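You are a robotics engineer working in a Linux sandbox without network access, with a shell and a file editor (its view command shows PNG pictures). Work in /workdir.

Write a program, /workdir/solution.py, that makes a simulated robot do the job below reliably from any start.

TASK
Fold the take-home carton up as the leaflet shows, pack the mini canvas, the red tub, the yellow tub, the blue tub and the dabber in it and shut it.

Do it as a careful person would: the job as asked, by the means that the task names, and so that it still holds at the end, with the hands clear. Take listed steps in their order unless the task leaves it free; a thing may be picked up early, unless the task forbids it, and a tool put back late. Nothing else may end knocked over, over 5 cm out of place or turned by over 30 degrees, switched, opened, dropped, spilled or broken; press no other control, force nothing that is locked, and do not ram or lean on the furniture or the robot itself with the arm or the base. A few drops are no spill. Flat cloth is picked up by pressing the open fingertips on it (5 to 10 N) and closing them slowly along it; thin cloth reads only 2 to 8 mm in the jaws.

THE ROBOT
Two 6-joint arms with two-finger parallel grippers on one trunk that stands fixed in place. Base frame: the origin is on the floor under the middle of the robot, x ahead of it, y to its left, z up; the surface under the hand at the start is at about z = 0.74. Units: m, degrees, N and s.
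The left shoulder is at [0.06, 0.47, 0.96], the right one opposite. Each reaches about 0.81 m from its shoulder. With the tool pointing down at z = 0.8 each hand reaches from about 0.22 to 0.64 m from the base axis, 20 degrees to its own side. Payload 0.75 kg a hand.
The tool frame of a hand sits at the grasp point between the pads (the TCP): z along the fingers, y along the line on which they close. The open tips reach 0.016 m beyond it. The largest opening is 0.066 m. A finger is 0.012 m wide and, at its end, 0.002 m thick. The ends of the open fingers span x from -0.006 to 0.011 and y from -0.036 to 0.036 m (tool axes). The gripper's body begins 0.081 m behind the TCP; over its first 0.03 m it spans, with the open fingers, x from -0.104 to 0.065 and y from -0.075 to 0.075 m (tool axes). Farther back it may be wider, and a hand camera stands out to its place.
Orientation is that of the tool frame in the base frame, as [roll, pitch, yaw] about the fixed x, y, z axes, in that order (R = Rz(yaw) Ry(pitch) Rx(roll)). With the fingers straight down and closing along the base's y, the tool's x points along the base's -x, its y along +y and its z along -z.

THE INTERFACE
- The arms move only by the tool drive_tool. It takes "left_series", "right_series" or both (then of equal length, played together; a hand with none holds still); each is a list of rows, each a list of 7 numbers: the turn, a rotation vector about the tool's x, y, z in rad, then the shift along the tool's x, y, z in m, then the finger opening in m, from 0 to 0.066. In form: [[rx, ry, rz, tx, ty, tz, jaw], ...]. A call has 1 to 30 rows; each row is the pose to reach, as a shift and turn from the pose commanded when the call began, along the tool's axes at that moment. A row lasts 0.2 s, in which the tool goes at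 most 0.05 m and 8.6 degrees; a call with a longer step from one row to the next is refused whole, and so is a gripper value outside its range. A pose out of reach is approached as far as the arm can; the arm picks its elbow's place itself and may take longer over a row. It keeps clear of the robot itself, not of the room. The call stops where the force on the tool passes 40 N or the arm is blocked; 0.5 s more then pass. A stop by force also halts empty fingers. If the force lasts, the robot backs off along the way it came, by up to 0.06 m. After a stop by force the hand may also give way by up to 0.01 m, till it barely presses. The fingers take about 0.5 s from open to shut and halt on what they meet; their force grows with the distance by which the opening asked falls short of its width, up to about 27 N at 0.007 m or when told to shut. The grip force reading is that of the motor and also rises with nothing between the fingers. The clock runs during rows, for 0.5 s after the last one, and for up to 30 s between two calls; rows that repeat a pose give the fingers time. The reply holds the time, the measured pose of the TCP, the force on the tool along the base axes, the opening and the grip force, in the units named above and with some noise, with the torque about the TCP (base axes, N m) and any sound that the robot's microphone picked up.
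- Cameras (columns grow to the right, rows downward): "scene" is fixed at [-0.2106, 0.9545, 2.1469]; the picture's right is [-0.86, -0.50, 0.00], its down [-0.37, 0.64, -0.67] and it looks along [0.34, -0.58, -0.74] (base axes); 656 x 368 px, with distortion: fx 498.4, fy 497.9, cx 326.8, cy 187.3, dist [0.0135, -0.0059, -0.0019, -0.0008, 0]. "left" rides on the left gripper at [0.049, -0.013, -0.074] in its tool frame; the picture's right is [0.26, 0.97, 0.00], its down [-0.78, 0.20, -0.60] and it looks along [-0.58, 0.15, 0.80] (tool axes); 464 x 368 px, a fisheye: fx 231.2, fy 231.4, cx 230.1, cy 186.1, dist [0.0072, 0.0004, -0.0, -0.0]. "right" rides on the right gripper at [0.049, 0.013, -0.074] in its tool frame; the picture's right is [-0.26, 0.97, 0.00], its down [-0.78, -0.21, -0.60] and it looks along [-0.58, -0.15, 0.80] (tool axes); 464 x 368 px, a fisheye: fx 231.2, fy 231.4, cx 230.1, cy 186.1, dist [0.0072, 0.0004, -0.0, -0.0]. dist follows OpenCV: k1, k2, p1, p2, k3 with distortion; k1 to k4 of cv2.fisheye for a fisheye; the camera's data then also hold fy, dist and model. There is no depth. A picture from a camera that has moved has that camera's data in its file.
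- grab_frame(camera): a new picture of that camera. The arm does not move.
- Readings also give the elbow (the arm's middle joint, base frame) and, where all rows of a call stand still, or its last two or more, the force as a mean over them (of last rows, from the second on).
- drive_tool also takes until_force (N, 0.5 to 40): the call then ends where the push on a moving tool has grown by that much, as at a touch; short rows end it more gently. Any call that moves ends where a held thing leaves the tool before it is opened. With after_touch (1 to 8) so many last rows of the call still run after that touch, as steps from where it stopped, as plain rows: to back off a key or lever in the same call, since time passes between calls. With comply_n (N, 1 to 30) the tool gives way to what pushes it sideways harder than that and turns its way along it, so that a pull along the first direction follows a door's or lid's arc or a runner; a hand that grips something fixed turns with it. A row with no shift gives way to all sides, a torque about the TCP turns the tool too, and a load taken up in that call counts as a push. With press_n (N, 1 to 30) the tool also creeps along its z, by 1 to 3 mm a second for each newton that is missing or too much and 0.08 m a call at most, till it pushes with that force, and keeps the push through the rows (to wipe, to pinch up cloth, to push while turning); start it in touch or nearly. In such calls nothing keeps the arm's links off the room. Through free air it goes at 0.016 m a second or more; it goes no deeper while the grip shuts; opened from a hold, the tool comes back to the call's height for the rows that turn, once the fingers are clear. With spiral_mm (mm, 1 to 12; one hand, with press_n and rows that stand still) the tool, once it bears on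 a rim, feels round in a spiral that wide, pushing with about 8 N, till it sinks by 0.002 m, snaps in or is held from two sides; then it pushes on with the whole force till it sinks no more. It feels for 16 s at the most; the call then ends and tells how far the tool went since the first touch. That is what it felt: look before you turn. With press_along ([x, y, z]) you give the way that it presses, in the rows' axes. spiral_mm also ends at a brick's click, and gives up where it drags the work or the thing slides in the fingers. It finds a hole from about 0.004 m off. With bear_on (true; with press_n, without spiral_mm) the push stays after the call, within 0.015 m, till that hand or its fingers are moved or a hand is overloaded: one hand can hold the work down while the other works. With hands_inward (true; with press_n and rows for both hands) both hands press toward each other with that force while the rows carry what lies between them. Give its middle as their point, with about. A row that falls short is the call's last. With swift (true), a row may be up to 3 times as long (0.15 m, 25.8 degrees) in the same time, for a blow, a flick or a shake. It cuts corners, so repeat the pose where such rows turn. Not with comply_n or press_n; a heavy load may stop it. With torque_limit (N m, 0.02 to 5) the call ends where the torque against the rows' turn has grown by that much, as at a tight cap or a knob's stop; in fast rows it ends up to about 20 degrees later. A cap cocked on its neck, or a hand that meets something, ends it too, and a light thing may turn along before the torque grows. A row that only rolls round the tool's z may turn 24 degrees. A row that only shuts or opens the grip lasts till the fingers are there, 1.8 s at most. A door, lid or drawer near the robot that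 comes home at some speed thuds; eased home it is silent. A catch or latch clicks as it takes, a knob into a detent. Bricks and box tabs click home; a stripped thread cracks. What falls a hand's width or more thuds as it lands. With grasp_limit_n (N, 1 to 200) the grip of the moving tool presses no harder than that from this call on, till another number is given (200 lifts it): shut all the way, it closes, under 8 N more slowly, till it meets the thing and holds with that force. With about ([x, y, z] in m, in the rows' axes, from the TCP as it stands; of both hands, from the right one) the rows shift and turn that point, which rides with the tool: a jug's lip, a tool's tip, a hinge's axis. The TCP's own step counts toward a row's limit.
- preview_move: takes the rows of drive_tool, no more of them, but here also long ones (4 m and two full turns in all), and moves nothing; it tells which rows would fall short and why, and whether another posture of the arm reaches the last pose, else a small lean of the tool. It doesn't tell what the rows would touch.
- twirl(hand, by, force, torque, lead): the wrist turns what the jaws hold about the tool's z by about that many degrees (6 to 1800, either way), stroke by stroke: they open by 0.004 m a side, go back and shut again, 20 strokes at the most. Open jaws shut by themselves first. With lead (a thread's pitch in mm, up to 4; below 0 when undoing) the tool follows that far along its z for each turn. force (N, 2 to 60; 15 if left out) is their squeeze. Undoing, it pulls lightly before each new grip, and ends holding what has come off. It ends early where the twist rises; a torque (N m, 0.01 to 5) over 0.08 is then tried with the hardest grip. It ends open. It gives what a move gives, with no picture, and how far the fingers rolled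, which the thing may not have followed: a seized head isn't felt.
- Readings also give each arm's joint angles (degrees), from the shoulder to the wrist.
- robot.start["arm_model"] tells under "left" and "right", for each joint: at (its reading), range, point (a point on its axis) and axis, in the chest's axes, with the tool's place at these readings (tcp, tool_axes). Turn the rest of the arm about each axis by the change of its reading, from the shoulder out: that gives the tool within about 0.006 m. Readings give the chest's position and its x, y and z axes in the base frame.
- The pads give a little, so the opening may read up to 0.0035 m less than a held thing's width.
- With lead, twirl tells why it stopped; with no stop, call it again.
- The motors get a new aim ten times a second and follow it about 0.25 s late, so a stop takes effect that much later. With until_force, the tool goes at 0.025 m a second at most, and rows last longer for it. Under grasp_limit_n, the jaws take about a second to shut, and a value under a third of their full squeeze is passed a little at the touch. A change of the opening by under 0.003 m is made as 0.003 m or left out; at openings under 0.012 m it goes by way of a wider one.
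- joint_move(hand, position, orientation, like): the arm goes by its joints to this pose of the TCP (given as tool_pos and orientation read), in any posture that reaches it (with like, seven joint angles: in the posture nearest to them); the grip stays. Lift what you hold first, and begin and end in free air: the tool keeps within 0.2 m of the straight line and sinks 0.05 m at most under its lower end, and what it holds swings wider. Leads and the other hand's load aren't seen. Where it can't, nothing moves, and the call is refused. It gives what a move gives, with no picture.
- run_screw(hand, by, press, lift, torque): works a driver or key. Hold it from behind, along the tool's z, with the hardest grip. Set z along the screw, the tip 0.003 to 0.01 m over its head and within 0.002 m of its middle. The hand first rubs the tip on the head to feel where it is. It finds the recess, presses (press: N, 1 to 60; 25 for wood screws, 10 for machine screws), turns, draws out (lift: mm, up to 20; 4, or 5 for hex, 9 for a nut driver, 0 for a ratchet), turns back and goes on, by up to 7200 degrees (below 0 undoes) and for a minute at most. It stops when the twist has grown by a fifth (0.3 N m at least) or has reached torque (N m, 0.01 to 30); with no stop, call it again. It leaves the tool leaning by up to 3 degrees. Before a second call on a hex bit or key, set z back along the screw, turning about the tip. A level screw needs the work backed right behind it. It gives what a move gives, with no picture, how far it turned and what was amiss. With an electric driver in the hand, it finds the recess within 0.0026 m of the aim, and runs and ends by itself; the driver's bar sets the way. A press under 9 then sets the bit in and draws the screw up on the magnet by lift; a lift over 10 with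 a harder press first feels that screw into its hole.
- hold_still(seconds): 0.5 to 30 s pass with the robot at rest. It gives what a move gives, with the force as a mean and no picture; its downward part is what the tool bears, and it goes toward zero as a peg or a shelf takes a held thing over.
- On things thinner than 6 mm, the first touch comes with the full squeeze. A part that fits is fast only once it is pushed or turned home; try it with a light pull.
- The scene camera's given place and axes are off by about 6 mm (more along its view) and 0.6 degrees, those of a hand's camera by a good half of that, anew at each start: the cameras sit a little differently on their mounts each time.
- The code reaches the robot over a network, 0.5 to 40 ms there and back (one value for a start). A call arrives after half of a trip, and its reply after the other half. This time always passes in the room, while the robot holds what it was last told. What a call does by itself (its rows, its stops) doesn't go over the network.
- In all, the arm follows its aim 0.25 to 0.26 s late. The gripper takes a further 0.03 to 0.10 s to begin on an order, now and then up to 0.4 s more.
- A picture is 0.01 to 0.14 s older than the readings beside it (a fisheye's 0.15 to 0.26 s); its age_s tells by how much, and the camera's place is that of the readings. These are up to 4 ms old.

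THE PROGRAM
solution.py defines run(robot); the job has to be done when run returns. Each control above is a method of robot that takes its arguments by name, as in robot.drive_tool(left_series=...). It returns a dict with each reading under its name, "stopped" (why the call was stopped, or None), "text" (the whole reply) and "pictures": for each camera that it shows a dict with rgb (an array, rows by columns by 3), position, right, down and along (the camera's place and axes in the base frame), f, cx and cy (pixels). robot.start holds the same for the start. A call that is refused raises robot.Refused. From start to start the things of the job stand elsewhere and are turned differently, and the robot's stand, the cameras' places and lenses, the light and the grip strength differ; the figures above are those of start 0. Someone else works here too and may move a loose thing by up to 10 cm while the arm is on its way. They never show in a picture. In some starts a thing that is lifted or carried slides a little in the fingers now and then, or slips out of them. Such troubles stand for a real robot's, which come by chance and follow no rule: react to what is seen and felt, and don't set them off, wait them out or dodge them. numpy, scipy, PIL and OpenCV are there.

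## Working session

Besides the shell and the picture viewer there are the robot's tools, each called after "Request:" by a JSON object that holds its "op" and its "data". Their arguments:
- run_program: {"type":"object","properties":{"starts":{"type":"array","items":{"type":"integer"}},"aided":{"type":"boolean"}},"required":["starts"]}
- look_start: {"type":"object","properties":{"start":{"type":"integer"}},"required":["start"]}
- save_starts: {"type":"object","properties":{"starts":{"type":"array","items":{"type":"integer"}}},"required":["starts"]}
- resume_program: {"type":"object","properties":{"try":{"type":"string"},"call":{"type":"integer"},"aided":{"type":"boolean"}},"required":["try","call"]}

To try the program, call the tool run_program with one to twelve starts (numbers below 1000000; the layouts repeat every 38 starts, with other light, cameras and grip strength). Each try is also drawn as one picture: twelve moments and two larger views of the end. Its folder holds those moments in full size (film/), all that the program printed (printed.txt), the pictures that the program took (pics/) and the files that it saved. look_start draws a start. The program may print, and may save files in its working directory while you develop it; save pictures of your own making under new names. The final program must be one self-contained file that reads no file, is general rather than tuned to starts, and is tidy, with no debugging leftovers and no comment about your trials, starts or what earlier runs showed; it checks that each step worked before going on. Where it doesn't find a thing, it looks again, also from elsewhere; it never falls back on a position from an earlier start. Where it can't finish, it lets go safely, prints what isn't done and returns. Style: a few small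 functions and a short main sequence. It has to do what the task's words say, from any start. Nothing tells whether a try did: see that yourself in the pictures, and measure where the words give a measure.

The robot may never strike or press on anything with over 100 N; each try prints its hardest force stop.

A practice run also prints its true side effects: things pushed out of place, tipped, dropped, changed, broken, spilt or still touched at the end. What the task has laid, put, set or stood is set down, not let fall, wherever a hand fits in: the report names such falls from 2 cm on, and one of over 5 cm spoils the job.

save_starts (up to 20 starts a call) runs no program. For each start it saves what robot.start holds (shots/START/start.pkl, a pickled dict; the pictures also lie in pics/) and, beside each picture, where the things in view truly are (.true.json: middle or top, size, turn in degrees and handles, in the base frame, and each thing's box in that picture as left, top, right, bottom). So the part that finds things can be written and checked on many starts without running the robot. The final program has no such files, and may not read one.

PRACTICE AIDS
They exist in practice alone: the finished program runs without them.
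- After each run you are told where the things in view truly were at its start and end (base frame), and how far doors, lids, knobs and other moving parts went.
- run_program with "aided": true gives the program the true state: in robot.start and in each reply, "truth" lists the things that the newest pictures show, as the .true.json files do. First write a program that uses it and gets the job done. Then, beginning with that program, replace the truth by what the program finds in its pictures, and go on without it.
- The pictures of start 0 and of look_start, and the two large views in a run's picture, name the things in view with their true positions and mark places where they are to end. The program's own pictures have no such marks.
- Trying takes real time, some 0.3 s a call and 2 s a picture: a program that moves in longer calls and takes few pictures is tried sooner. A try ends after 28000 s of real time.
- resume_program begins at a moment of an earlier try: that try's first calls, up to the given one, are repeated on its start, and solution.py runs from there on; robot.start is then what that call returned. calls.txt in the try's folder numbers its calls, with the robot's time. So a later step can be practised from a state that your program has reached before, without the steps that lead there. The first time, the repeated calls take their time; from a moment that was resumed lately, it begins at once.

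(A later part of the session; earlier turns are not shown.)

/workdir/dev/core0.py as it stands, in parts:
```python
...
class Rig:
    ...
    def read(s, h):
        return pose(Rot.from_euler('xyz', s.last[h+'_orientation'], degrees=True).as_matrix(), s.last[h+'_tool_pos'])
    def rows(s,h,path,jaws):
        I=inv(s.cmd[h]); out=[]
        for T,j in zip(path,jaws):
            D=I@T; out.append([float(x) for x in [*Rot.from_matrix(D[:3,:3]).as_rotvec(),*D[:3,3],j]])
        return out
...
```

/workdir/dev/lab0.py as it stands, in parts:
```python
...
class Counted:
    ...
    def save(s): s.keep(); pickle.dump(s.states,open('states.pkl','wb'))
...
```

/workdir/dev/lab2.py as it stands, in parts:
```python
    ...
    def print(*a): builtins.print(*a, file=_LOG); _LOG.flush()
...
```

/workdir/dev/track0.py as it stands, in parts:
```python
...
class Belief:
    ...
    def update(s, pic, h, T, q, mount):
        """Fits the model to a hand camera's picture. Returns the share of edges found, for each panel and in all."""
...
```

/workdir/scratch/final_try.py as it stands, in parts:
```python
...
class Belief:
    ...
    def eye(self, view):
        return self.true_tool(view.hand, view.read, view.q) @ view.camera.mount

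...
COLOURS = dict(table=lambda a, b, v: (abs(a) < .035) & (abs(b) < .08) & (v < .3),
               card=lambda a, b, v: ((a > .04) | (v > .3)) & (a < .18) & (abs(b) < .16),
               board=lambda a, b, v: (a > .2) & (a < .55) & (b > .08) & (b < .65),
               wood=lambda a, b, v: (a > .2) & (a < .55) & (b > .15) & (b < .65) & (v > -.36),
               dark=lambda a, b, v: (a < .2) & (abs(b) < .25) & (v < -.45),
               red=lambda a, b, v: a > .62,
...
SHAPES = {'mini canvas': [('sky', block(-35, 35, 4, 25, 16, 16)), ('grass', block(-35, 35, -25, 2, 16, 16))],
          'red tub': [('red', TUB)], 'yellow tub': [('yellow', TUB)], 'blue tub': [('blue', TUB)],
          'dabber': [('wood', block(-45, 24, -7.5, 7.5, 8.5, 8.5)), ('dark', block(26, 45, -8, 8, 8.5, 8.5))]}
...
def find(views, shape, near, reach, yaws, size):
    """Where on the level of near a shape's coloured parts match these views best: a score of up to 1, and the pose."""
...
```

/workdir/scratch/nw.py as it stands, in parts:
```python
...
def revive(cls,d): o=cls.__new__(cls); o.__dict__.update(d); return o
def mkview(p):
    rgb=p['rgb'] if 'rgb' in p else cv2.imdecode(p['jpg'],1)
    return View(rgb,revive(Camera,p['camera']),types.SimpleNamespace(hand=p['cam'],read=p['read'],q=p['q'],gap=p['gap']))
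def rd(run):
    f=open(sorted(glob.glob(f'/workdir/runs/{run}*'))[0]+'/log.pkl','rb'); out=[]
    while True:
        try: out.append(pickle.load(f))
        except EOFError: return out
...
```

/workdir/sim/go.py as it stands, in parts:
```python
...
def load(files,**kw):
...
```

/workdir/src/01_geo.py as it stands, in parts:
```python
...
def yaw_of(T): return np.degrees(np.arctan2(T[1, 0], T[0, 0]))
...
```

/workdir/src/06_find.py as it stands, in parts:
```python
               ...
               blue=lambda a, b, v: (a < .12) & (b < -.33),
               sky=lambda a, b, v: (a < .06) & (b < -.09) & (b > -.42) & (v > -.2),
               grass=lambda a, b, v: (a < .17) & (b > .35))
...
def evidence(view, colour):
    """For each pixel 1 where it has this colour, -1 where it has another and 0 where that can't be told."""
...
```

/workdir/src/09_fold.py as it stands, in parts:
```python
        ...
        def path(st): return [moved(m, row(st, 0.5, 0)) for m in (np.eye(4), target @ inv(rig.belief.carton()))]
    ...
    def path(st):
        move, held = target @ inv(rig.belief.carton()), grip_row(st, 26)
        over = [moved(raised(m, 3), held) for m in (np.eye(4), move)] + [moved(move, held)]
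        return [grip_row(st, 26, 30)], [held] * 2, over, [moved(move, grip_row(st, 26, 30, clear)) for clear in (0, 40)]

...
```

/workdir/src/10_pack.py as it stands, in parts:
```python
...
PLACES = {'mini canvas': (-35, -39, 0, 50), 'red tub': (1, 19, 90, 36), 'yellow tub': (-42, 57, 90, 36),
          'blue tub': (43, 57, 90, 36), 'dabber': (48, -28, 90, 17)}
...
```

View /workdir/scratch/a.png

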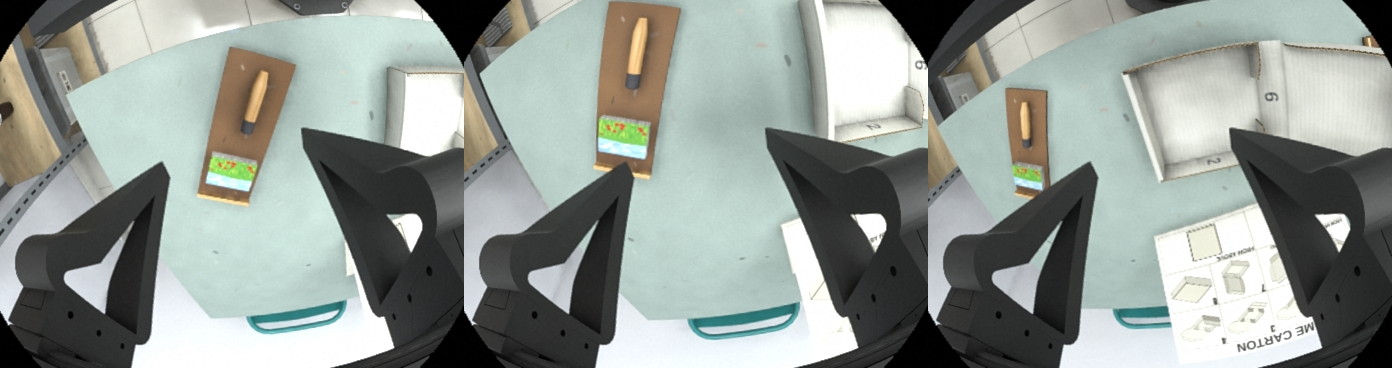

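```bash
cd /workdir && python3 - <<'E'
from PIL import Image
import numpy as np
a=np.array(Image.open('runs/056_start89/pics/717_right.png').convert('RGB'))
print(a[118:160:2,150:175:6].reshape(21,-1))
Image.fromarray(a[95:185,115:205]).resize((720,720),Image.NEAREST).save('scratch/a.png')
E
python3 - <<'E'
import re,glob,collections,numpy as np
T=collections.defaultdict(list);F=collections.defaultdict(list)
for f in sorted(glob.glob('/workdir/runs/0[45]*/log.txt')):
    for l in open(f):
        m=re.match(r' sighted (.*?) (-?[\d.]+) \[\s*(\S+)\s+(\S+)\s+(\S+)\s*\] (-?\d+) true \[(.*?), (.*?), (.*?)\]',l)
        if m:
            n,s=m[1],float(m[2]); d=np.hypot(float(m[3])-float(m[7]),float(m[4])-float(m[8]))
            (T if d<.04 else F)[n].append((s,f.split('/')[3],float(m[9])<0.7535 if 'tub' not in n else float(m[9])<.755))
for n in T:
    print(n,len(T[n]),'true low',[(s,r[:3]+r[9:],int(i)) for s,r,i in sorted(T[n])[:22]]); print('   false high',[(s,r[:3]+r[9:]) for s,r,i in sorted(F[n])[::-1][:6]])
E
cat src/04_view.py; sed -n 1,200p dev/lab2.py
```

```text
[[174 176 166 170 166 158 136 125 112 130 111  93 124 101  79]
 [162 193 142 173 186 162 165 167 156 172 167 157 133 121 108]
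 [173 213 108 193 208 136 160 193 140 171 181 154 155 156 145]
 [198 195  96 200 144  78 155 209 107 179 224 134 168 200 148]
 [182 216 104 216 157  93 162 208  96 136 207  91 168 199 105]
 [158 211  94 192 150  80 162 227 105 136 215  96 181 147  74]
 [178 146  66 155 183  88 149 224 101 155 232 108 195 189 103]
 [184 166  82 139 208  93 143 217  95 150 226 103 154 206  96]
 [159 222 104 166 231 109 157 227 101 133 211  95 133 208  91]
 [148 224 102 158 226 103 154 227 101 132 212  97 138 215  96]
 [139 217 102 149 222 101 141 216  96 134 213  98 137 217  96]
 [156 225 160 135 211 104 135 213  96 139 219  99 139 217  97]
 [201 254 250 163 229 181 139 209 113 138 216 103 138 216 100]
 [182 235 246 203 255 253 234 255 241 165 229 172 149 220 142]
 [206 249 255 204 251 253 222 254 253 207 255 253 203 255 244]
 [235 255 255 205 251 253 215 251 252 204 253 255 207 255 255]
 [247 255 255 206 253 254 245 255 255 201 250 255 206 254 255]
 [223 252 255 202 250 255 221 253 254 188 239 248 188 239 249]
 [126 129 125 181 212 220 206 251 255 204 254 255 196 249 254]
 [125  98  80 114  99  88 134 142 138 209 242 244 205 251 255]
 [130 102  81 125  98  77 122  98  81 111  98  85 142 154 155]]
mini canvas 202 true low [(0.13, '05689', 0), (0.14, '0433', 0), (0.14, '0433', 0), (0.14, '05689', 0), (0.14, '05689', 0), (0.14, '05689', 0), (0.15, '05689', 0), (0.17, '05689', 0), (0.29, '05057', 0), (0.4, '05695', 0), (0.41, '0430', 0), (0.47, '0437', 0), (0.48, '04313', 0), (0.49, '05683', 0), (0.49, '05692', 0), (0.51, '05038', 0), (0.52, '0434', 0), (0.53, '04519', 0), (0.54, '05041', 0), (0.54, '05042', 0), (0.54, '05045', 0), (0.56, '04316', 0)]
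   false high [(0.11, '0433'), (0.08, '04512'), (0.05, '04519'), (0.04, '05050'), (0.04, '04311'), (0.02, '05685')]
red tub 197 true low [(0.1, '05692', 0), (0.19, '05692', 0), (0.32, '04515', 0), (0.33, '05053', 0), (0.41, '05681', 0), (0.42, '04316', 0), (0.42, '05052', 0), (0.44, '04514', 0), (0.44, '05677', 0), (0.45, '0419', 0), (0.45, '0431', 0), (0.45, '0438', 0), (0.45, '05050', 0), (0.45, '05057', 0), (0.46, '04313', 0), (0.46, '04512', 0), (0.46, '04515', 0), (0.46, '04519', 0), (0.46, '04539', 0), (0.46, '05046', 0), (0.46, '05689', 0), (0.46, '05695', 0)]
   false high [(-0.04, '05692'), (-0.04, '05692'), (-0.04, '05692'), (-0.04, '05687'), (-0.04, '05683'), (-0.04, '05681')]
yellow tub 199 true low [(0.2, '0459', 0), (0.24, '05692', 0), (0.25, '05692', 0), (0.27, '05692', 0), (0.29, '04519', 0), (0.29, '05692', 0), (0.32, '04316', 0), (0.32, '05050', 0), (0.33, '0430', 1), (0.33, '05046', 0), (0.33, '05046', 0), (0.33, '05689', 0), (0.34, '04313', 0), (0.36, '04316', 0), (0.36, '04519', 0), (0.37, '04313', 0), (0.37, '05682', 1), (0.38, '04512', 0), (0.38, '05057', 0), (0.39, '0433', 0), (0.39, '05053', 1), (0.4, '0459', 0)]
   false high [(0.04, '04510'), (0.03, '05685'), (0.03, '04519'), (0.03, '0434'), (0.03, '04110'), (0.02, '05695')]
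blue tub 194 true low [(0.09, '04316', 0), (0.17, '05692', 0), (0.34, '05692', 0), (0.4, '0434', 0), (0.41, '04313', 0), (0.43, '05042', 0), (0.43, '05043', 0), (0.43, '05689', 0), (0.45, '0435', 0), (0.45, '04512', 0), (0.45, '05693', 0), (0.47, '04517', 0), (0.47, '05043', 1), (0.47, '05681', 0), (0.47, '05685', 1), (0.48, '05038', 0), (0.49, '0432', 0), (0.49, '04515', 0), (0.49, '05040', 1), (0.49, '05045', 1), (0.49, '05052', 0), (0.49, '05345', 1)]
   false high [(-0.05, '05695'), (-0.05, '05694'), (-0.05, '05693'), (-0.05, '05692'), (-0.05, '05692'), (-0.05, '05689')]
dabber 187 true low [(0.43, '0430', 1), (0.46, '0437', 1), (0.46, '05038', 0), (0.46, '05685', 0), (0.46, '05686', 0), (0.47, '04519', 0), (0.47, '05695', 0), (0.48, '0430', 0), (0.49, '0459', 0), (0.49, '05042', 0), (0.49, '05053', 0), (0.49, '05057', 0), (0.51, '04110', 0), (0.51, '04517', 0), (0.51, '05689', 0), (0.51, '05694', 1), (0.52, '0419', 0), (0.52, '04515', 0), (0.52, '05053', 1), (0.52, '05687', 1), (0.53, '04510', 0), (0.54, '05052', 0)]
   false high [(0.27, '0433'), (0.26, '05041'), (0.17, '0431'), (0.15, '05040'), (0.15, '0459'), (0.15, '0431')]
# ---------------------------------------------------------------- The hand cameras

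class Camera:
    """A hand camera: its fisheye lens, and its mount on the tool as fitted to the fingers in its picture."""

    def __init__(self, picture, tool, gap):
        self.f = np.array([picture['f'], picture.get('fy', picture['f'])])
        self.centre = np.array([picture['cx'], picture['cy']])
        self.bend = [*np.asarray(picture.get('dist', []), float)[3::-1], 1]
        axes = Rotation.from_matrix(np.column_stack([picture['right'], picture['down'], picture['along']])).as_matrix()
        self.mount = self.fit_mount(picture['rgb'].max(2), inv(tool) @ pose(axes, picture['position']), gap)
        self.tint = np.zeros(3)

    def project(self, points, eye):
        p = apply(inv(eye), points)
        off_axis = np.hypot(p[..., 0], p[..., 1]) + 1e-12
        angle = np.arctan2(off_axis, p[..., 2])
        return p[..., :2] * (angle * np.polyval(self.bend, angle * angle) / off_axis)[..., None] * self.f + self.centre

    @staticmethod
    def finger_edges(gap):
        """Points on the fingers' outlines, with the direction of each."""
        lines = [((-1.18, .03, 16), (-.346, .092, -1), np.linspace(2, 50, 20), 1), ((-1.18, .03, 16), (1, 0, 0), np.linspace(1.95, 7.8, 6), -1),
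                 ((8.57, 2.2, 16), (.209, .406, -1), np.linspace(2, 35, 20), -1)]
        both = [((np.add(start, np.multiply(along, d)) / 1000 + Y * gap / 2) * [1, k, 1], np.multiply(along, [1, k, 1]) * k * sense)
                for k in (-1, 1) for start, along, spread, sense in lines for d in spread]
        return map(np.array, zip(*both))

    def fit_mount(self, grey, given, gap):
        points, along = self.finger_edges(gap)
        x, prior = np.zeros(6), np.diag(np.repeat([0.005, 0.0035], 3) ** -2)
        def seen(x, shift=0.): return self.project(points + shift, turned(given, x[:3], x[3:]))
        for reach in (25, 15, 8, 4, 3, 2):
            uv = seen(x)
            normal = (seen(x, along * 1e-4) - uv)[:, ::-1] * [-1, 1]
            normal /= norm(normal)[:, None]
            d = np.arange(-reach - 1, reach + 1.01, 0.5)
            lines = (uv[:, None] + normal[:, None] * d[:, None]).astype(np.float32)
            smooth = cv2.GaussianBlur(np.minimum(grey, 255 if reach < 5 else 110).astype(np.float32), (0, 0), 0.7)
            profile, d = cv2.remap(smooth, lines[..., 0], lines[..., 1], cv2.INTER_LINEAR), d[1:-1]
            rise = np.clip(profile[:, 2:] - profile[:, :-2], 0, None)
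            from_dark = rise * (profile[:, 1:-1] < 170)
            peak = (from_dark * np.exp(-0.5 * (d / reach) ** 2)).argmax(1)
            mass = (rise * (abs(np.arange(len(d)) - peak[:, None]) <= 3)) ** 2
            found = uv + normal * (mass @ d / (mass.sum(1) + 1e-9))[:, None]
            for _ in range(6):
                miss, *nudged = [((seen(x + 1e-5 * e) - found) * normal).sum(1) for e in np.eye(7, 6, -1)]
                J = (nudged - miss).T / 1e-5
                weight = (from_dark.max(1) > 5) / (max(0.5, reach / 4) ** 2 + miss ** 2)
                x = x - np.linalg.solve(J.T @ (J * weight[:, None]) + prior, J.T @ (weight * miss) + prior @ x)
        return turned(given, x[:3], x[3:])


class View:
    """A hand camera's picture with the arm's readings; blind marks the fingers and whatever is too dark to judge."""

    def __init__(self, rgb, camera, arm):
        self.rgb, self.camera, self.hand, self.read, self.q = rgb, camera, arm.hand, arm.read, arm.q
        self.eye = arm.read @ camera.mount
        self.fingers = np.zeros(rgb.shape[:2], np.uint8)
        cv2.circle(self.fingers, tuple(map(int, camera.centre)), 550, 1, 640)
        for k in (-1, 1):
            finger = camera.project((FINGER + Y * arm.gap / 2) * [1, k, 1], camera.mount)
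            cv2.fillConvexPoly(self.fingers, cv2.convexHull(finger.astype(np.int32)), 1)
        light = np.percentile(rgb[self.fingers == 0][:, 0], 85)
        dark = cv2.morphologyEx((rgb.max(2) < 0.33 * light).astype(np.uint8), cv2.MORPH_OPEN, np.ones((6, 6)))
        self.blind = cv2.dilate(dark | self.fingers, np.ones((7, 7))).astype(np.float32)
        self.log = np.log(rgb.astype(np.float32) + 8)
        self.shade, self.warmth = np.log(rgb[..., 0] + np.float32(0.25 * light)), self.log[..., 0] - self.log[..., 1]

    def edge_profiles(self, uv, normal, kind, outline, reach):
        """Shifts along each edge's normal, how strongly the picture shows the edge at each, and which edges are hidden."""
        fine = 2 if reach < 8 else 1
        d, two = np.arange(-reach - 2, reach + 2.1, 1 / fine), 2 * fine

        def sample(image, aside, border=0):
            lines = (uv[:, None] + normal[:, None] * d[:, None] + aside * normal[:, None, ::-1] * [1, -1]).astype(np.float32)
            return cv2.remap(image, lines[..., 0], lines[..., 1], cv2.INTER_LINEAR, borderValue=border)

        def across(image, blur):
            image = cv2.GaussianBlur(image, (0, 0), blur + reach / 25)
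            profile = sum(sample(image, aside) for aside in (-2, 0, 2)) / 3
            return profile, profile[:, fine:-3 * fine] - profile[:, 3 * fine:-fine]

        shade, drop = across(self.shade, 0.6)
        groove = np.minimum(shade[:, :-2 * two], shade[:, 2 * two:]) - shade[:, two:-two]
        strength = np.choose(kind[:, None], [drop, -drop, 1.5 * abs(drop), 3 * groove])
        strength = np.maximum(strength, outline[:, None] * np.maximum(0.4 * abs(drop), 2 * (across(self.warmth, 1.2)[1] - 0.012)))
        hidden = sample(self.blind, 0, 1)[:, two:-two] > 0
        return d[two:-two], np.where(hidden, 0, strength), hidden[:, hidden.shape[1] // 2]




# ================================================================ development harness
import builtins, pickle, traceback
np.set_printoptions(suppress=True, linewidth=200)
SIM = globals().get('SIM'); OPT = globals().get('OPT', {})
if not SIM:
    _LOG = open('log.txt', 'w')
    def print(*a): builtins.print(*a, file=_LOG); _LOG.flush()
NICE = {'left side':'sideL','right side':'sideR','left front ear':'fearL','right front ear':'fearR','left back ear':'bearL','right back ear':'bearR','front wall':'front','wall top':'top','inner wall':'inner','back wall':'back','lid':'lid','lid flap':'flap','left lid wing':'wingL','right lid wing':'wingR'}
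VIEW = dict(az=-100, el=15, width=.45)
def _bel(b): return {k: v for k, v in b.__dict__.items() if k not in ('debug', 'views')}
def _revive(cls, d): o = cls.__new__(cls); o.__dict__.update(d); return o
class Counted:
    def __init__(s, robot, n=0): s._r = robot; s.n = n; s.start = robot.start; s.Refused = robot.Refused; s.rig = None; s.states = {}; s.clock = 0
    def __getattr__(s, name):
        def call(**kw):
            s.n += 1; r = getattr(s._r, name)(**kw); s.clock = r.get('clock', s.clock)
            if s.rig: s.rig.note(r)
            if name == 'grab_frame' and s.rig: s.rig.seen.update(s.rig.fresh)
            return r
        return call
class Lab(Rig):
    def __init__(s, robot):
        s.truth = {}; s.fresh = set(); s.seen = set(); s.said = {}; s.moan = None; s.step = 0; s.last_fit = ''; super().__init__(robot); s.note(robot.start); robot.rig = s
    def note(s, r):
        if r.get('truth'): s.fresh = set()
        for t in r.get('truth') or []:
            n = t['name'].replace('take-home ', '').replace('carton ', ''); n = NICE.get(n, n); s.truth[n] = t; s.fresh.add(n)
    def take(s, r):
        super().take(r)
        extra = [l for l in r['text'].split('\n') if l and not l.startswith(('left_', 'right_', 'clock', 'chest', 'stops so far', 'left joints', 'right joints'))]
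        if extra or r['stopped']:
            m = ' '.join(extra or [r['stopped']]).replace(', approached as far as the arm can', '').replace('(the readings are from after the stop)', '').replace('the commanded pose is now the measured one', '')[:170]; key = ''.join(c for c in m if c.isalpha())
            if key != s.moan: print('   !!', s.robot.n, m)
            s.moan = key
        if SIM and SIM.hits: print('   !! hits', s.robot.n, SIM.hits); SIM.hits = {}
    def views(s, hands):
        s.seen = set(); return super().views(hands)
    def keep(s, views, beliefs, tag):
        if SIM: return OPT.get('looks') and SIM.frames.extend(cv2.resize(v.rgb, OPT['view']['size']) for v in views)
        pics = [dict(cam=v.hand, jpg=cv2.imencode('.jpg', v.rgb, [cv2.IMWRITE_JPEG_QUALITY, 93])[1], read=v.read, q=v.q, gap=s.arm[v.hand].gap, camera=v.camera.__dict__) for v in views]
        pickle.dump(dict(n=s.robot.n, tag=tag, doing=s.doing, pics=pics, beliefs=[_bel(b) for b in beliefs], truth={n: s.truth[n] for n in s.seen}), open('log.pkl', 'ab'))
    def really(s, name, view):
        s.keep([view], [s.belief], name); t = s.truth.get(name) if name in s.seen else None
        return f"true {t['centre']} {t['yaw']}" if t else ''
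    def errors(s, b):
        out = {n: b.angles()[n] - s.truth[n]['now'] for n in HINGES if n in s.seen}
        if 'carton' in s.seen:
            t = s.truth['carton']; C = b.carton(); out.update(mm=1000 * norm(C[:2, 3] - t['centre'][:2]), yaw=yaw_of(C) - t['yaw'])
        return out
    def told(s, views, beliefs, best):
        s.keep(views, beliefs, 'look'); e = s.errors(best)
        print(f" see {s.robot.n} {''.join(v.hand[0] for v in views)} {best.share:.2f} {best.fits}", ' '.join(f'{n}{v:+.0f}' for n, v in e.items() if abs(v) > (3.5 if n != 'mm' else 7)))
        if best.share > .5:
            wrong = {n: s.truth[n]['now'] for n in HINGES if abs(e.get(n, 0)) > 20}
            if wrong or e.get('mm', 0) > 25: print('WRONG', s.robot.n, {n: round(v) for n, v in e.items() if abs(v) > 20})
            if wrong and OPT.get('mend'): best.__dict__.update({k: v for k, v in best.guessing(wrong, 3).__dict__.items() if k in 'xP'})
    def report(s):
        a = s.belief.angles(); C = s.belief.carton(); was = s.__dict__.setdefault('reported', {}); out = []
        for n in HINGES:
            t = s.truth.get(n, {}).get('now', np.nan) if n in s.seen else np.nan
            if abs(a[n] - was.get(n, 0)) > 4 or abs(a[n] - t) > 6: out.append(f'{n}={a[n]:.0f}({t:.0f})'); was[n] = a[n]
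        print(f'  -> {s.robot.n} t={s.robot.clock:.0f}', C[:2, 3].round(3), round(yaw_of(C)), *out)
    def state(s, tag, *hands, view=None, both=0):
        if not OPT.get('log', 1): return
        C = s.belief.carton(); out = f' #{s.robot.n} {tag}'
        for h in hands:
            a = s.arm[h]
            if h != hands[0] and not both: out += f' | hold {norm(a.force):.0f}'; continue
            out += f" | {h[0]} {(apply(inv(C) @ s.tool(h), TIP) * 1000).round(0)} e{(C[:3, :3].T @ (a.read - a.goal)[:3, 3] * 1000).round(0)} F{(C[:3, :3].T @ a.force).round(0)} gap {a.gap * 1000:.1f}/{a.grip:.0f}"
        new = {n: s.truth[n]['now'] for n in HINGES if n in s.fresh and abs(s.truth[n]['now'] - s.said.get(n, 0)) > 1.6}; s.said.update(new)
        t = s.truth.get('carton'); out += ' | ' + ' '.join(f'{n}={v:.0f}' for n, v in new.items()) + (f" | {t['centre']} {t['yaw']} {t['tilt']}" if t else '')
        print(out.replace('. ', ' ').replace('.]', ']').replace('  ', ' ').replace('[ ', '['))
        if SIM and OPT.get('touch'): print('      ', SIM.touch())
        if SIM and OPT.get('view'): SIM.view(**{**VIEW, **OPT['view']}, tag=tag)
def mark(g, step):
    late = not isinstance(step, str) and g.robot.clock > OPT.get('until', 1e9)
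    if not isinstance(step, str): g.step = [any(x is step for x in st) for st in STAGES].index(True); step = step.name
    if OPT.get('upto') == step or late: raise KeyboardInterrupt
    print(f'== mark {g.robot.n} {step}')
    d = {k: v for k, v in g.__dict__.items() if k not in ('robot', 'arm', 'belief', 'camera', 'bars')}
    d['done'] = [(x.what, x.name) for x, v in g.bars.items() if v == x.keep]
    d.update(arm={h: dict(a.__dict__, load=a.load and tuple(a.load)) for h, a in g.arm.items()}, camera={h: c.__dict__ for h, c in g.camera.items()}, belief=_bel(g.belief))
    if SIM: return pickle.dump((SIM.state(), pickle.dumps(d)), open(f"/workdir/scratch/marks/{OPT.get('id', 'a')}{g.robot.n}.pkl", 'wb'))
    g.robot.states[g.robot.n] = pickle.dumps(d); pickle.dump(g.robot.states, open('states.pkl', 'wb'))
def _rig(r):
    st = globals().get('RESUME')
    if not st: return Lab(r)
    d = pickle.loads(st[1]); g = _revive(Lab, d); g.arm = {h: _revive(Arm, dict(a, load=a['load'] and Load(*a['load']))) for h, a in d['arm'].items()}
    g.camera = {h: _revive(Camera, c) for h, c in d['camera'].items()}; g.belief = _revive(Belief, dict(d['belief'], views=None)); g.robot = r; r.rig = g; r.n = st[0]
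    g.bars = {x: x.keep for st in STAGES for x in st if (x.what, x.name) in d.get('done', [])}
    return g
def run(robot):
    g = _rig(Counted(robot))
    try:
        if 'main' in globals(): main(g)
        else:
            if not globals().get('RESUME'):
                if SIM and OPT.get('first'):
                    g.step = [any(x.name == OPT['first'] for x in st) for st in STAGES].index(True); setup(g)
                    g.bars = {x: -99 for x in itertools.takewhile(lambda x: x.name != OPT['first'], STAGES[g.step])}
                else: survey(g)
            for k, stage in list(enumerate(STAGES))[g.step:]:
                if k: g.locked = TRAY
                if k == 3 and OPT.get('nopack'): continue
                work_through(g, [x for x in stage if g.bars.get(x) != -99]); print('DONE', k, round(g.robot.clock))
            print('FINISHED')
    except KeyboardInterrupt: mark(g, 'end'); return g
    except (GaveUp, Upset) as why: print('GAVEUP', why)
    except Exception: print('ERROR', traceback.format_exc())
    mark(g, 'end'); stand_back(g)
    if not SIM: g.robot.grab_frame(camera='scene')
    return g
def setup(g):
    t = g.truth['carton']; g.belief = g.belief.placed(on_table(*t['centre'][:2], t['yaw']), .003, 1).guessing({n: g.truth[n]['now'] for n in HINGES}, 2); g.near_edge = SIM.P['edge']
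    g.boards = [on_table(x, y, yaw + 90) for x, y, yaw in SIM.P['boards'] or []]
    views = views_from(g, STATIONS[1])
    for hand, camera in g.camera.items(): camera.tint = table_tint([view for view in views if view.hand == hand])
    g.adopt(views, [g.belief])
```

View /workdir/scratch/a.png

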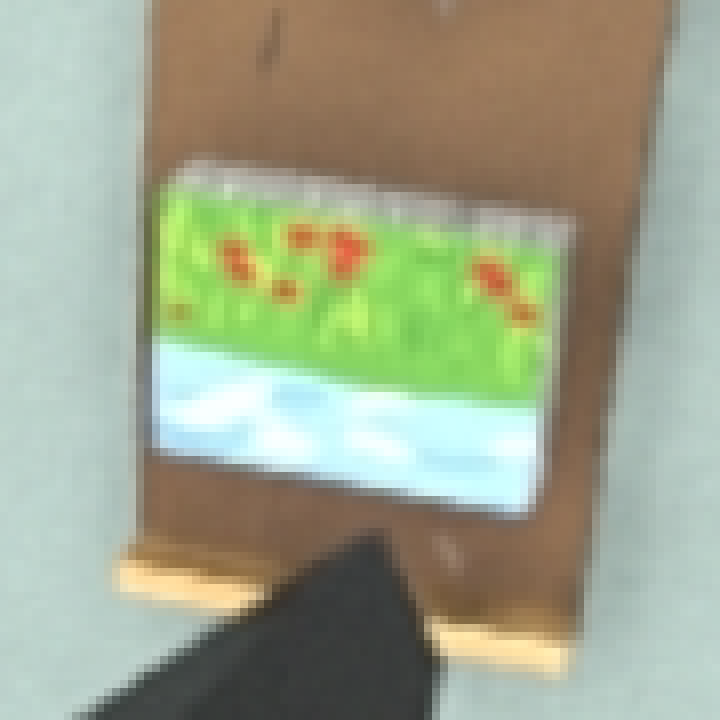

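```bash
cd /workdir && nproc && grep -n "sighted .* tub\|^ACT .*search" runs/056_start92/log.txt | head -40 | cut -c1-150; ls scratch/*.py | tr '\n' ' '
```

```text
2
332:ACT mini canvas search 4
336: sighted red tub 0.19 [0.42  0.285 0.746] 0 true [0.41, 0.281, 0.756] -90.0
337: sighted red tub -0.04 [ 0.4525 -0.46    0.746 ] 0 true [0.41, 0.281, 0.756] -90.0
338: sighted yellow tub -0.05 [0.2275 0.57   0.74  ] 0 
339: sighted yellow tub -0.03 [ 0.4575 -0.4375  0.746 ] 0 
340: sighted blue tub 0.17 [0.5575 0.2775 0.746 ] 0 true [0.554, 0.281, 0.756] -10.0
341: sighted blue tub -0.05 [ 0.2625 -0.53    0.74  ] 0 true [0.554, 0.281, 0.756] -10.0
361:ACT red tub search 4
363: sighted red tub 0.10 [0.42  0.285 0.746] 0 true [0.41, 0.281, 0.756] -90.0
364: sighted red tub -0.05 [ 0.72  -0.545  0.74 ] 0 true [0.41, 0.281, 0.756] -90.0
365: sighted yellow tub -0.05 [0.3025 0.1925 0.74  ] 0 
366: sighted yellow tub -0.04 [ 0.3575 -0.155   0.7428] 0 
367: sighted blue tub 0.34 [0.5575 0.2775 0.746 ] 0 true [0.554, 0.281, 0.756] -10.0
368: sighted blue tub -0.05 [ 0.72  -0.545  0.74 ] 0 true [0.554, 0.281, 0.756] -10.0
370: sighted red tub 0.49 [0.42  0.28  0.746] 0 true [0.41, 0.281, 0.756] -90.0
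371: sighted red tub 0.47 [0.42  0.285 0.746] 0 true [0.41, 0.281, 0.756] -90.0
372: sighted red tub -0.04 [ 0.335  -0.15    0.7428] 0 true [0.41, 0.281, 0.756] -90.0
373: sighted red tub -0.04 [ 0.3375 -0.13    0.7428] 0 true [0.41, 0.281, 0.756] -90.0
374: sighted yellow tub 0.24 [0.4875 0.2775 0.746 ] 0 true [0.482, 0.281, 0.756] -50.0
375: sighted yellow tub 0.27 [0.485 0.28  0.746] 0 true [0.482, 0.281, 0.756] -50.0
376: sighted yellow tub -0.04 [ 0.3375 -0.15    0.7428] 0 true [0.482, 0.281, 0.756] -50.0
377: sighted yellow tub -0.04 [ 0.3375 -0.145   0.7428] 0 true [0.482, 0.281, 0.756] -50.0
389: sighted red tub 0.57 [0.412 0.278 0.746] 0 true [0.41, 0.281, 0.756] -90.0
390: sighted red tub 0.59 [0.413 0.275 0.746] 0 true [0.41, 0.281, 0.756] -90.0
398: sighted red tub 0.51 [ 0.4007 -0.0639  0.7428] 0 true [0.398, -0.061, 0.753] -102.0
401:ACT yellow tub search 4
403: sighted yellow tub -0.05 [0.26   0.4625 0.74  ] 0 
404: sighted yellow tub -0.05 [ 0.2275 -0.5675  0.74  ] 0 
406: sighted yellow tub 0.25 [0.4825 0.2775 0.746 ] 0 true [0.482, 0.281, 0.756] -50.0
407: sighted yellow tub 0.29 [0.48   0.2775 0.746 ] 0 true [0.482, 0.281, 0.756] -50.0
408: sighted yellow tub -0.05 [ 0.5775 -0.2375  0.74  ] 0 true [0.482, 0.281, 0.756] -50.0
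409: sighted yellow tub -0.04 [ 0.325  -0.1075  0.7428] 0 true [0.482, 0.281, 0.756] -50.0
414: sighted yellow tub 0.52 [0.484  0.2795 0.746 ] 0 true [0.482, 0.281, 0.756] -50.0
415: sighted yellow tub 0.55 [0.483  0.2785 0.746 ] 0 true [0.482, 0.281, 0.756] -50.0
423: sighted yellow tub 0.44 [ 0.3512 -0.03    0.7428] 0 true [0.35, -0.03, 0.753] -102.0
428: sighted blue tub 0.54 [0.5555 0.2775 0.746 ] 0 true [0.554, 0.281, 0.756] -10.0
429: sighted blue tub 0.57 [0.5545 0.2805 0.746 ] 0 true [0.554, 0.281, 0.756] -10.0
437: sighted blue tub 0.52 [ 0.4471 -0.0287  0.7428] 0 true [0.443, -0.028, 0.753] -36.0
scratch/09_jam.py scratch/armfit.py scratch/armfit2.py scratch/backs.py scratch/boards.py scratch/bundle.py scratch/conv.py scratch/downs.py scratch/e.py scratch/ears.py scratch/ed.py scratch/edge.py scratch/el.py scratch/ev.py scratch/final_try.py scratch/fing.py scratch/fing2.py scratch/flatfit.py scratch/fm.py scratch/fm2.py scratch/geo.py scratch/heal.py scratch/hold.py scratch/holds.py scratch/home.py scratch/home2.py scratch/inhand.py scratch/inhand2.py scratch/lay.py scratch/lays.py scratch/lib.py scratch/lifts.py scratch/looks.py scratch/lv.py scratch/mend2.py scratch/nw.py scratch/p1.py scratch/p2.py scratch/p3.py scratch/p4.py scratch/placed.py scratch/pr.py scratch/pr2.py scratch/rd.py scratch/rect.py scratch/reg.py scratch/rl.py scratch/sf.py scratch/st.py scratch/t.py scratch/tb.py scratch/tilt.py scratch/tk.py scratch/top.py scratch/v.py scratch/w.py scratch/why.py scratch/z.py scratch/zoom.py 
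```

```bash
cd /workdir && cat > scratch/col.py <<'E'
exec(open('/workdir/scratch/nw.py').read())
name=sys.argv[1]; alts=eval(sys.argv[2]); old=dict(COLOURS); rows=[]
for d in sorted(glob.glob('/workdir/runs/0[45]*/log.pkl')):
    run=d.split('/')[3]
    try: es=rd(run)
    except Exception: continue
    for e in es:
        if e['tag']==name and name in e['truth']:
            try:
                v=mkview(e['pics'][0]); B=revive(Belief,e['beliefs'][0]); v.eye=B.eye(v)
            except Exception as x: continue
            t=e['truth'][name]; near=np.array([*t['centre'][:2],.746 if t['centre'][2]>.7535 else .7428])
            sc=[]
            for alt in [{}]+alts:
                COLOURS.update(old); COLOURS.update(alt)
                s,T=find([v],SHAPES[name],near,.025,[0] if 'tub' in name else round(t['yaw'])+np.r_[np.arange(-12,13,6),np.arange(168,193,6)],.002)
                sc.append((round(float(s),2),int((yaw_of(T)-t['yaw']+180)%360-180),*(1000*(T[:2,3]-near[:2])).round().astype(int).tolist()))
            rows.append((sc,run,e['n'],t['centre'][2]))
pickle.dump(rows,open('scratch/col.pkl','wb'))
for k in range(len(alts)+1):
    s=np.array([r[0][k][0] for r in rows]); print(k,len(s),np.percentile(s,[0,2,5,10,25,50,90]).round(2),'flipped',sum(abs(r[0][k][1])>90 for r in rows))
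for r in sorted(rows,key=lambda r:min(x[0] for x in r[0]))[:24]: print(r)
E
time python3 scratch/col.py 'mini canvas' "[dict(sky=lambda a,b,v:(a<.06)&(b>-.42)&(v>-.2)&((b<-.09)|(b<.03)&(v>.08)&(a<-.02))), dict(sky=lambda a,b,v:(a<.06)&(b>-.42)&(v>-.2)&(b<-.09+.8*np.clip(v,0,.15))), dict(sky=lambda a,b,v:(a<.06)&(b>-.42)&(v>-.2)&(b+np.minimum(a,0)<-.08)&(b<.05))]"
```

```text
0 231 [-0.5  -0.5  -0.5  -0.5  -0.48  0.6   0.68] flipped 6
1 231 [-0.5  -0.5  -0.5  -0.5  -0.48  0.64  0.68] flipped 6
2 231 [-0.5  -0.5  -0.5  -0.5  -0.48  0.65  0.69] flipped 6
3 231 [-0.5  -0.5  -0.5  -0.5  -0.48  0.66  0.7 ] flipped 6
([(-0.5, -11, -24, -24), (-0.5, -11, -24, -24), (-0.5, -11, -24, -24), (-0.5, -11, -24, -24)], '045_start10', 577, 0.754)
([(-0.5, -12, -24, -24), (-0.5, -12, -24, -24), (-0.5, -12, -24, -24), (-0.5, -12, -24, -24)], '045_start12', 946, 0.754)
([(-0.5, -12, -24, -24), (-0.5, -12, -24, -24), (-0.5, -12, -24, -24), (-0.5, -12, -24, -24)], '045_start14', 709, 0.754)
([(-0.5, -11, -24, -24), (-0.5, -11, -24, -24), (-0.5, -11, -24, -24), (-0.5, -11, -24, -24)], '045_start15', 644, 0.754)
([(-0.5, -11, -24, -24), (-0.5, -11, -24, -24), (-0.5, -11, -24, -24), (-0.5, -11, -24, -24)], '045_start17', 535, 0.754)
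([(-0.5, -11, -24, -24), (-0.5, -11, -24, -24), (-0.5, -11, -24, -24), (-0.5, -11, -24, -24)], '045_start18', 584, 0.754)
([(-0.5, -11, -24, -24), (-0.5, -11, -24, -24), (-0.5, -11, -24, -24), (-0.5, -11, -24, -24)], '045_start19', 562, 0.754)
([(-0.5, -12, -24, -24), (-0.5, -12, -24, -24), (-0.5, -12, -24, -24), (-0.5, -12, -24, -24)], '045_start39', 627, 0.754)
([(-0.5, -12, -24, -24), (-0.5, -12, -24, -24), (-0.5, -12, -24, -24), (-0.5, -12, -24, -24)], '045_start49', 560, 0.754)
([(-0.5, -12, -24, -24), (-0.5, -12, -24, -24), (-0.5, -12, -24, -24), (-0.5, -12, -24, -24)], '045_start6', 564, 0.754)
([(-0.5, -11, -24, -24), (-0.5, -11, -24, -24), (-0.5, -11, -24, -24), (-0.5, -11, -24, -24)], '045_start6', 591, 0.754)
([(-0.5, -11, -24, -24), (-0.5, -11, -24, -24), (-0.5, -11, -24, -24), (-0.5, -11, -24, -24)], '045_start9', 614, 0.754)
([(-0.5, -11, -24, -24), (-0.5, -11, -24, -24), (-0.5, -11, -24, -24), (-0.5, -11, -24, -24)], '050_start38', 729, 0.754)
([(-0.5, -12, -24, -24), (-0.5, -12, -24, -24), (-0.5, -12, -24, -24), (-0.5, -12, -24, -24)], '050_start40', 702, 0.754)
([(-0.5, -11, -24, -24), (-0.5, -11, -24, -24), (-0.5, -11, -24, -24), (-0.5, -11, -24, -24)], '050_start41', 577, 0.754)
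([(-0.5, -11, -24, -24), (-0.5, -11, -24, -24), (-0.5, -11, -24, -24), (-0.5, -11, -24, -24)], '050_start42', 583, 0.754)
([(-0.5, -11, -24, -24), (-0.5, -11, -24, -24), (-0.5, -11, -24, -24), (-0.5, -11, -24, -24)], '050_start43', 643, 0.754)
([(-0.5, -12, -24, -24), (-0.5, -12, -24, -24), (-0.5, -12, -24, -24), (-0.5, -12, -24, -24)], '050_start45', 646, 0.754)
([(-0.5, -12, -24, -24), (-0.5, -12, -24, -24), (-0.5, -12, -24, -24), (-0.5, -12, -24, -24)], '050_start46', 613, 0.754)
([(-0.5, -11, -24, -24), (-0.5, -11, -24, -24), (-0.5, -11, -24, -24), (-0.5, -11, -24, -24)], '050_start50', 575, 0.754)
([(-0.5, -12, -24, -24), (-0.5, -12, -24, -24), (-0.5, -12, -24, -24), (-0.5, -12, -24, -24)], '050_start52', 580, 0.754)
([(-0.5, -11, -24, -24), (-0.5, -11, -24, -24), (-0.5, -11, -24, -24), (-0.5, -11, -24, -24)], '050_start53', 632, 0.754)
([(-0.5, -11, -24, -24), (-0.5, -11, -24, -24), (-0.5, -11, -24, -24), (-0.5, -11, -24, -24)], '050_start57', 555, 0.754)
([(-0.5, -12, -24, -24), (-0.5, -12, -24, -24), (-0.5, -12, -24, -24), (-0.5, -12, -24, -24)], '053_start45', 684, 0.754)
real	0m42.547s
user	0m41.985s
sys	0m0.504s
```

```bash
cd /workdir && cat > scratch/col2.py <<'E'
import pickle,numpy as np
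rows=[r for r in pickle.load(open('scratch/col.pkl','rb')) if max(x[0] for x in r[0])>.1]
for k in range(len(rows[0][0])):
    s=np.array([r[0][k][0] for r in rows]); print(k,len(s),np.percentile(s,[0,2,5,10,25,50,90]).round(2),'flipped',sum(abs(r[0][k][1])>90 for r in rows))
for r in sorted(rows,key=lambda r:min(x[0] for x in r[0]))[:22]: print(r)
E
python3 scratch/col2.py
```

```text
0 149 [0.13 0.14 0.15 0.46 0.61 0.65 0.68] flipped 0
1 149 [0.26 0.43 0.46 0.58 0.64 0.66 0.69] flipped 0
2 149 [0.48 0.51 0.55 0.61 0.65 0.67 0.69] flipped 0
3 149 [0.19 0.32 0.45 0.62 0.66 0.68 0.7 ] flipped 0
([(0.13, 0, -10, 4), (0.43, 0, -8, 8), (0.51, -5, -6, 8), (0.32, 0, -10, 4)], '056_start89', 680, 0.754)
([(0.13, 0, -10, 4), (0.43, 0, -8, 8), (0.51, -5, -6, 8), (0.32, 0, -10, 4)], '056_start89', 680, 0.754)
([(0.14, 0, -14, 6), (0.3, 0, -14, 6), (0.48, 0, -14, 6), (0.22, 0, -14, 6)], '056_start89', 659, 0.754)
([(0.14, 0, -8, 6), (0.44, 0, -8, 6), (0.59, 0, -8, 6), (0.38, 0, -8, 6)], '056_start89', 665, 0.754)
([(0.14, 0, -8, 6), (0.44, 0, -8, 6), (0.59, 0, -8, 6), (0.38, 0, -8, 6)], '056_start89', 665, 0.754)
([(0.14, 0, -8, 4), (0.46, 0, -8, 4), (0.59, 0, -8, 4), (0.42, 0, -8, 4)], '056_start89', 677, 0.754)
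([(0.14, 0, -8, 4), (0.46, 0, -8, 4), (0.59, 0, -8, 4), (0.42, 0, -8, 4)], '056_start89', 677, 0.754)
([(0.15, 0, -10, 8), (0.26, 0, -10, 8), (0.48, 0, -10, 8), (0.19, 0, -10, 8)], '056_start89', 671, 0.754)
([(0.16, 0, -10, 8), (0.46, -5, -8, 10), (0.54, -5, -8, 8), (0.5, 0, -10, 6)], '056_start89', 668, 0.754)
([(0.16, 0, -10, 8), (0.46, -5, -8, 10), (0.54, -5, -8, 8), (0.5, 0, -10, 6)], '056_start89', 668, 0.754)
([(0.24, 0, 4, -6), (0.48, 0, 4, -6), (0.51, 0, 4, -4), (0.52, 0, 4, -6)], '050_start57', 555, 0.754)
([(0.3, 0, -6, 0), (0.5, 0, -6, 0), (0.53, 0, -6, 0), (0.56, 0, -6, 0)], '056_start95', 563, 0.754)
([(0.45, 0, -2, 2), (0.58, 0, -2, 2), (0.59, 0, -2, 4), (0.61, 0, -2, 4)], '050_start38', 729, 0.754)
([(0.45, 0, -2, 2), (0.55, 0, -2, 2), (0.59, 0, -2, 2), (0.57, 0, -2, 2)], '056_start83', 572, 0.754)
([(0.46, 0, -18, 8), (0.58, 0, -18, 8), (0.61, 0, -18, 8), (0.66, 0, -16, 8)], '050_start41', 577, 0.754)
([(0.46, 0, -6, 8), (0.64, 0, -6, 8), (0.65, 0, -6, 8), (0.66, 0, -6, 8)], '056_start92', 551, 0.754)
([(0.51, 0, -4, -2), (0.62, 0, -4, -2), (0.62, 0, -4, -2), (0.65, 0, -4, -2)], '045_start19', 562, 0.754)
([(0.51, 0, -4, 12), (0.64, 0, -4, 12), (0.64, 0, -6, 12), (0.66, 0, -4, 12)], '050_start43', 643, 0.754)
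([(0.53, 0, -6, 6), (0.63, 0, -6, 6), (0.64, 0, -6, 6), (0.64, 0, -6, 6)], '050_start42', 583, 0.754)
([(0.53, 0, 6, 12), (0.64, 0, 6, 12), (0.66, 0, 4, 12), (0.66, 0, 6, 12)], '056_start81', 1036, 0.754)
([(0.54, -6, 6, 0), (0.57, -6, 6, 0), (0.57, 0, 4, 0), (0.59, 0, 4, 0)], '050_start45', 646, 0.754)
([(0.55, -5, 2, 10), (0.63, -5, 2, 10), (0.62, -5, 2, 10), (0.65, -5, 2, 10)], '050_start53', 632, 0.754)
```

```bash
cd /workdir && python3 - <<'E'
import sys; sys.path.insert(0,'scratch'); from ed import sub
sub('06_find.py',"sky=lambda a, b, v: (a < .06) & (b < -.09) & (b > -.42) & (v > -.2),","sky=lambda a, b, v: (a < .06) & (b < -.09 + np.clip(v, 0, .13)) & (b > -.42) & (v > -.2),")
E
cat > scratch/expo.py <<'E'
exec(open('/workdir/scratch/nw.py').read())
seen={}
for d in sorted(glob.glob('/workdir/runs/0[45]*/log.pkl')):
    run=d.split('/')[3]; st=run.split('start')[1]
    try: es=rd(run)
    except Exception: continue
    for e in es:
        if e['tag'] in PLACES:
            p=e['pics'][0]
            if (st,p['cam']) in seen: continue
            try: v=mkview(p)
            except Exception: continue
            m=evidence(v,'table')>0
            seen[st,p['cam']]=np.median(v.rgb[m],0)
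a=np.array(list(seen.values())); print(len(a)); print(np.sort(a[:,1]).astype(int)); print(sorted(seen.items(),key=lambda kv:-kv[1].max())[:5])
E
python3 scratch/expo.py
```

```text
68
[129 132 134 137 138 140 140 143 146 147 148 149 149 150 150 150 150 151 155 156 156 157 158 159 159 161 161 161 161 162 162 164 164 166 166 166 167 169 169 170 171 171 173 173 174 174 175 175 175
 176 177 179 179 179 179 179 182 184 185 186 187 188 189 190 191 192 193 220]
[(('89', 'right'), array([198., 220., 213.])), (('43', 'left'), array([171., 191., 198.])), (('92', 'left'), array([186., 193., 187.])), (('85', 'left'), array([184., 192., 182.])), (('50', 'right'), array([172., 190., 186.]))]
```

```bash
cd /workdir && cat > scratch/col3.py <<'E'
exec(open('/workdir/scratch/nw.py').read())
rows=collections.defaultdict(list)
for d in sorted(glob.glob('/workdir/runs/05[06]*/log.pkl')):
    run=d.split('/')[3]
    for e in rd(run):
        name=e['tag']
        if name in PLACES and name in e['truth'] and e['truth'][name]['centre'][2]>.7535:
            p=e['pics'][0]; v=mkview(p); B=revive(Belief,e['beliefs'][0]); t=e['truth'][name]; near=np.array([*t['centre'][:2],.746])
            if (near[1]>0)!=(p['cam']=='left'): continue
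            g=np.median(v.rgb[evidence(v,'table')>0],0)[1]; sc=[]
            for want in (g,228,110):
                q=dict(p,rgb=np.clip(v.rgb*(want/g),0,255).astype(np.uint8)); w=mkview(q); w.eye=B.eye(w)
                s,T=find([w],SHAPES[name],near,.025,[0] if 'tub' in name else round(t['yaw'])+np.r_[-6,0,6],.0025); sc.append(s)
            rows[name].append(sc)
for n,r in rows.items():
    r=np.array(r); r=r[r[:,0]>.15]; print(n,len(r)); print(np.percentile(r,[0,3,10,50],axis=0).T.round(2))
E
python3 scratch/col3.py
```

```text
mini canvas 76
[[0.49 0.52 0.56 0.65]
 [0.15 0.22 0.39 0.6 ]
 [0.49 0.52 0.55 0.65]]
red tub 71
[[0.21 0.52 0.53 0.57]
 [0.22 0.49 0.52 0.55]
 [0.21 0.51 0.52 0.56]]
yellow tub 70
[[0.24 0.25 0.33 0.54]
 [0.09 0.11 0.18 0.51]
 [0.19 0.2  0.28 0.53]]
blue tub 69
[[0.21 0.48 0.51 0.55]
 [0.21 0.46 0.49 0.53]
 [0.19 0.47 0.5  0.54]]
dabber 65
[[0.39 0.4  0.43 0.58]
 [0.17 0.24 0.33 0.53]
 [0.4  0.41 0.45 0.59]]
```

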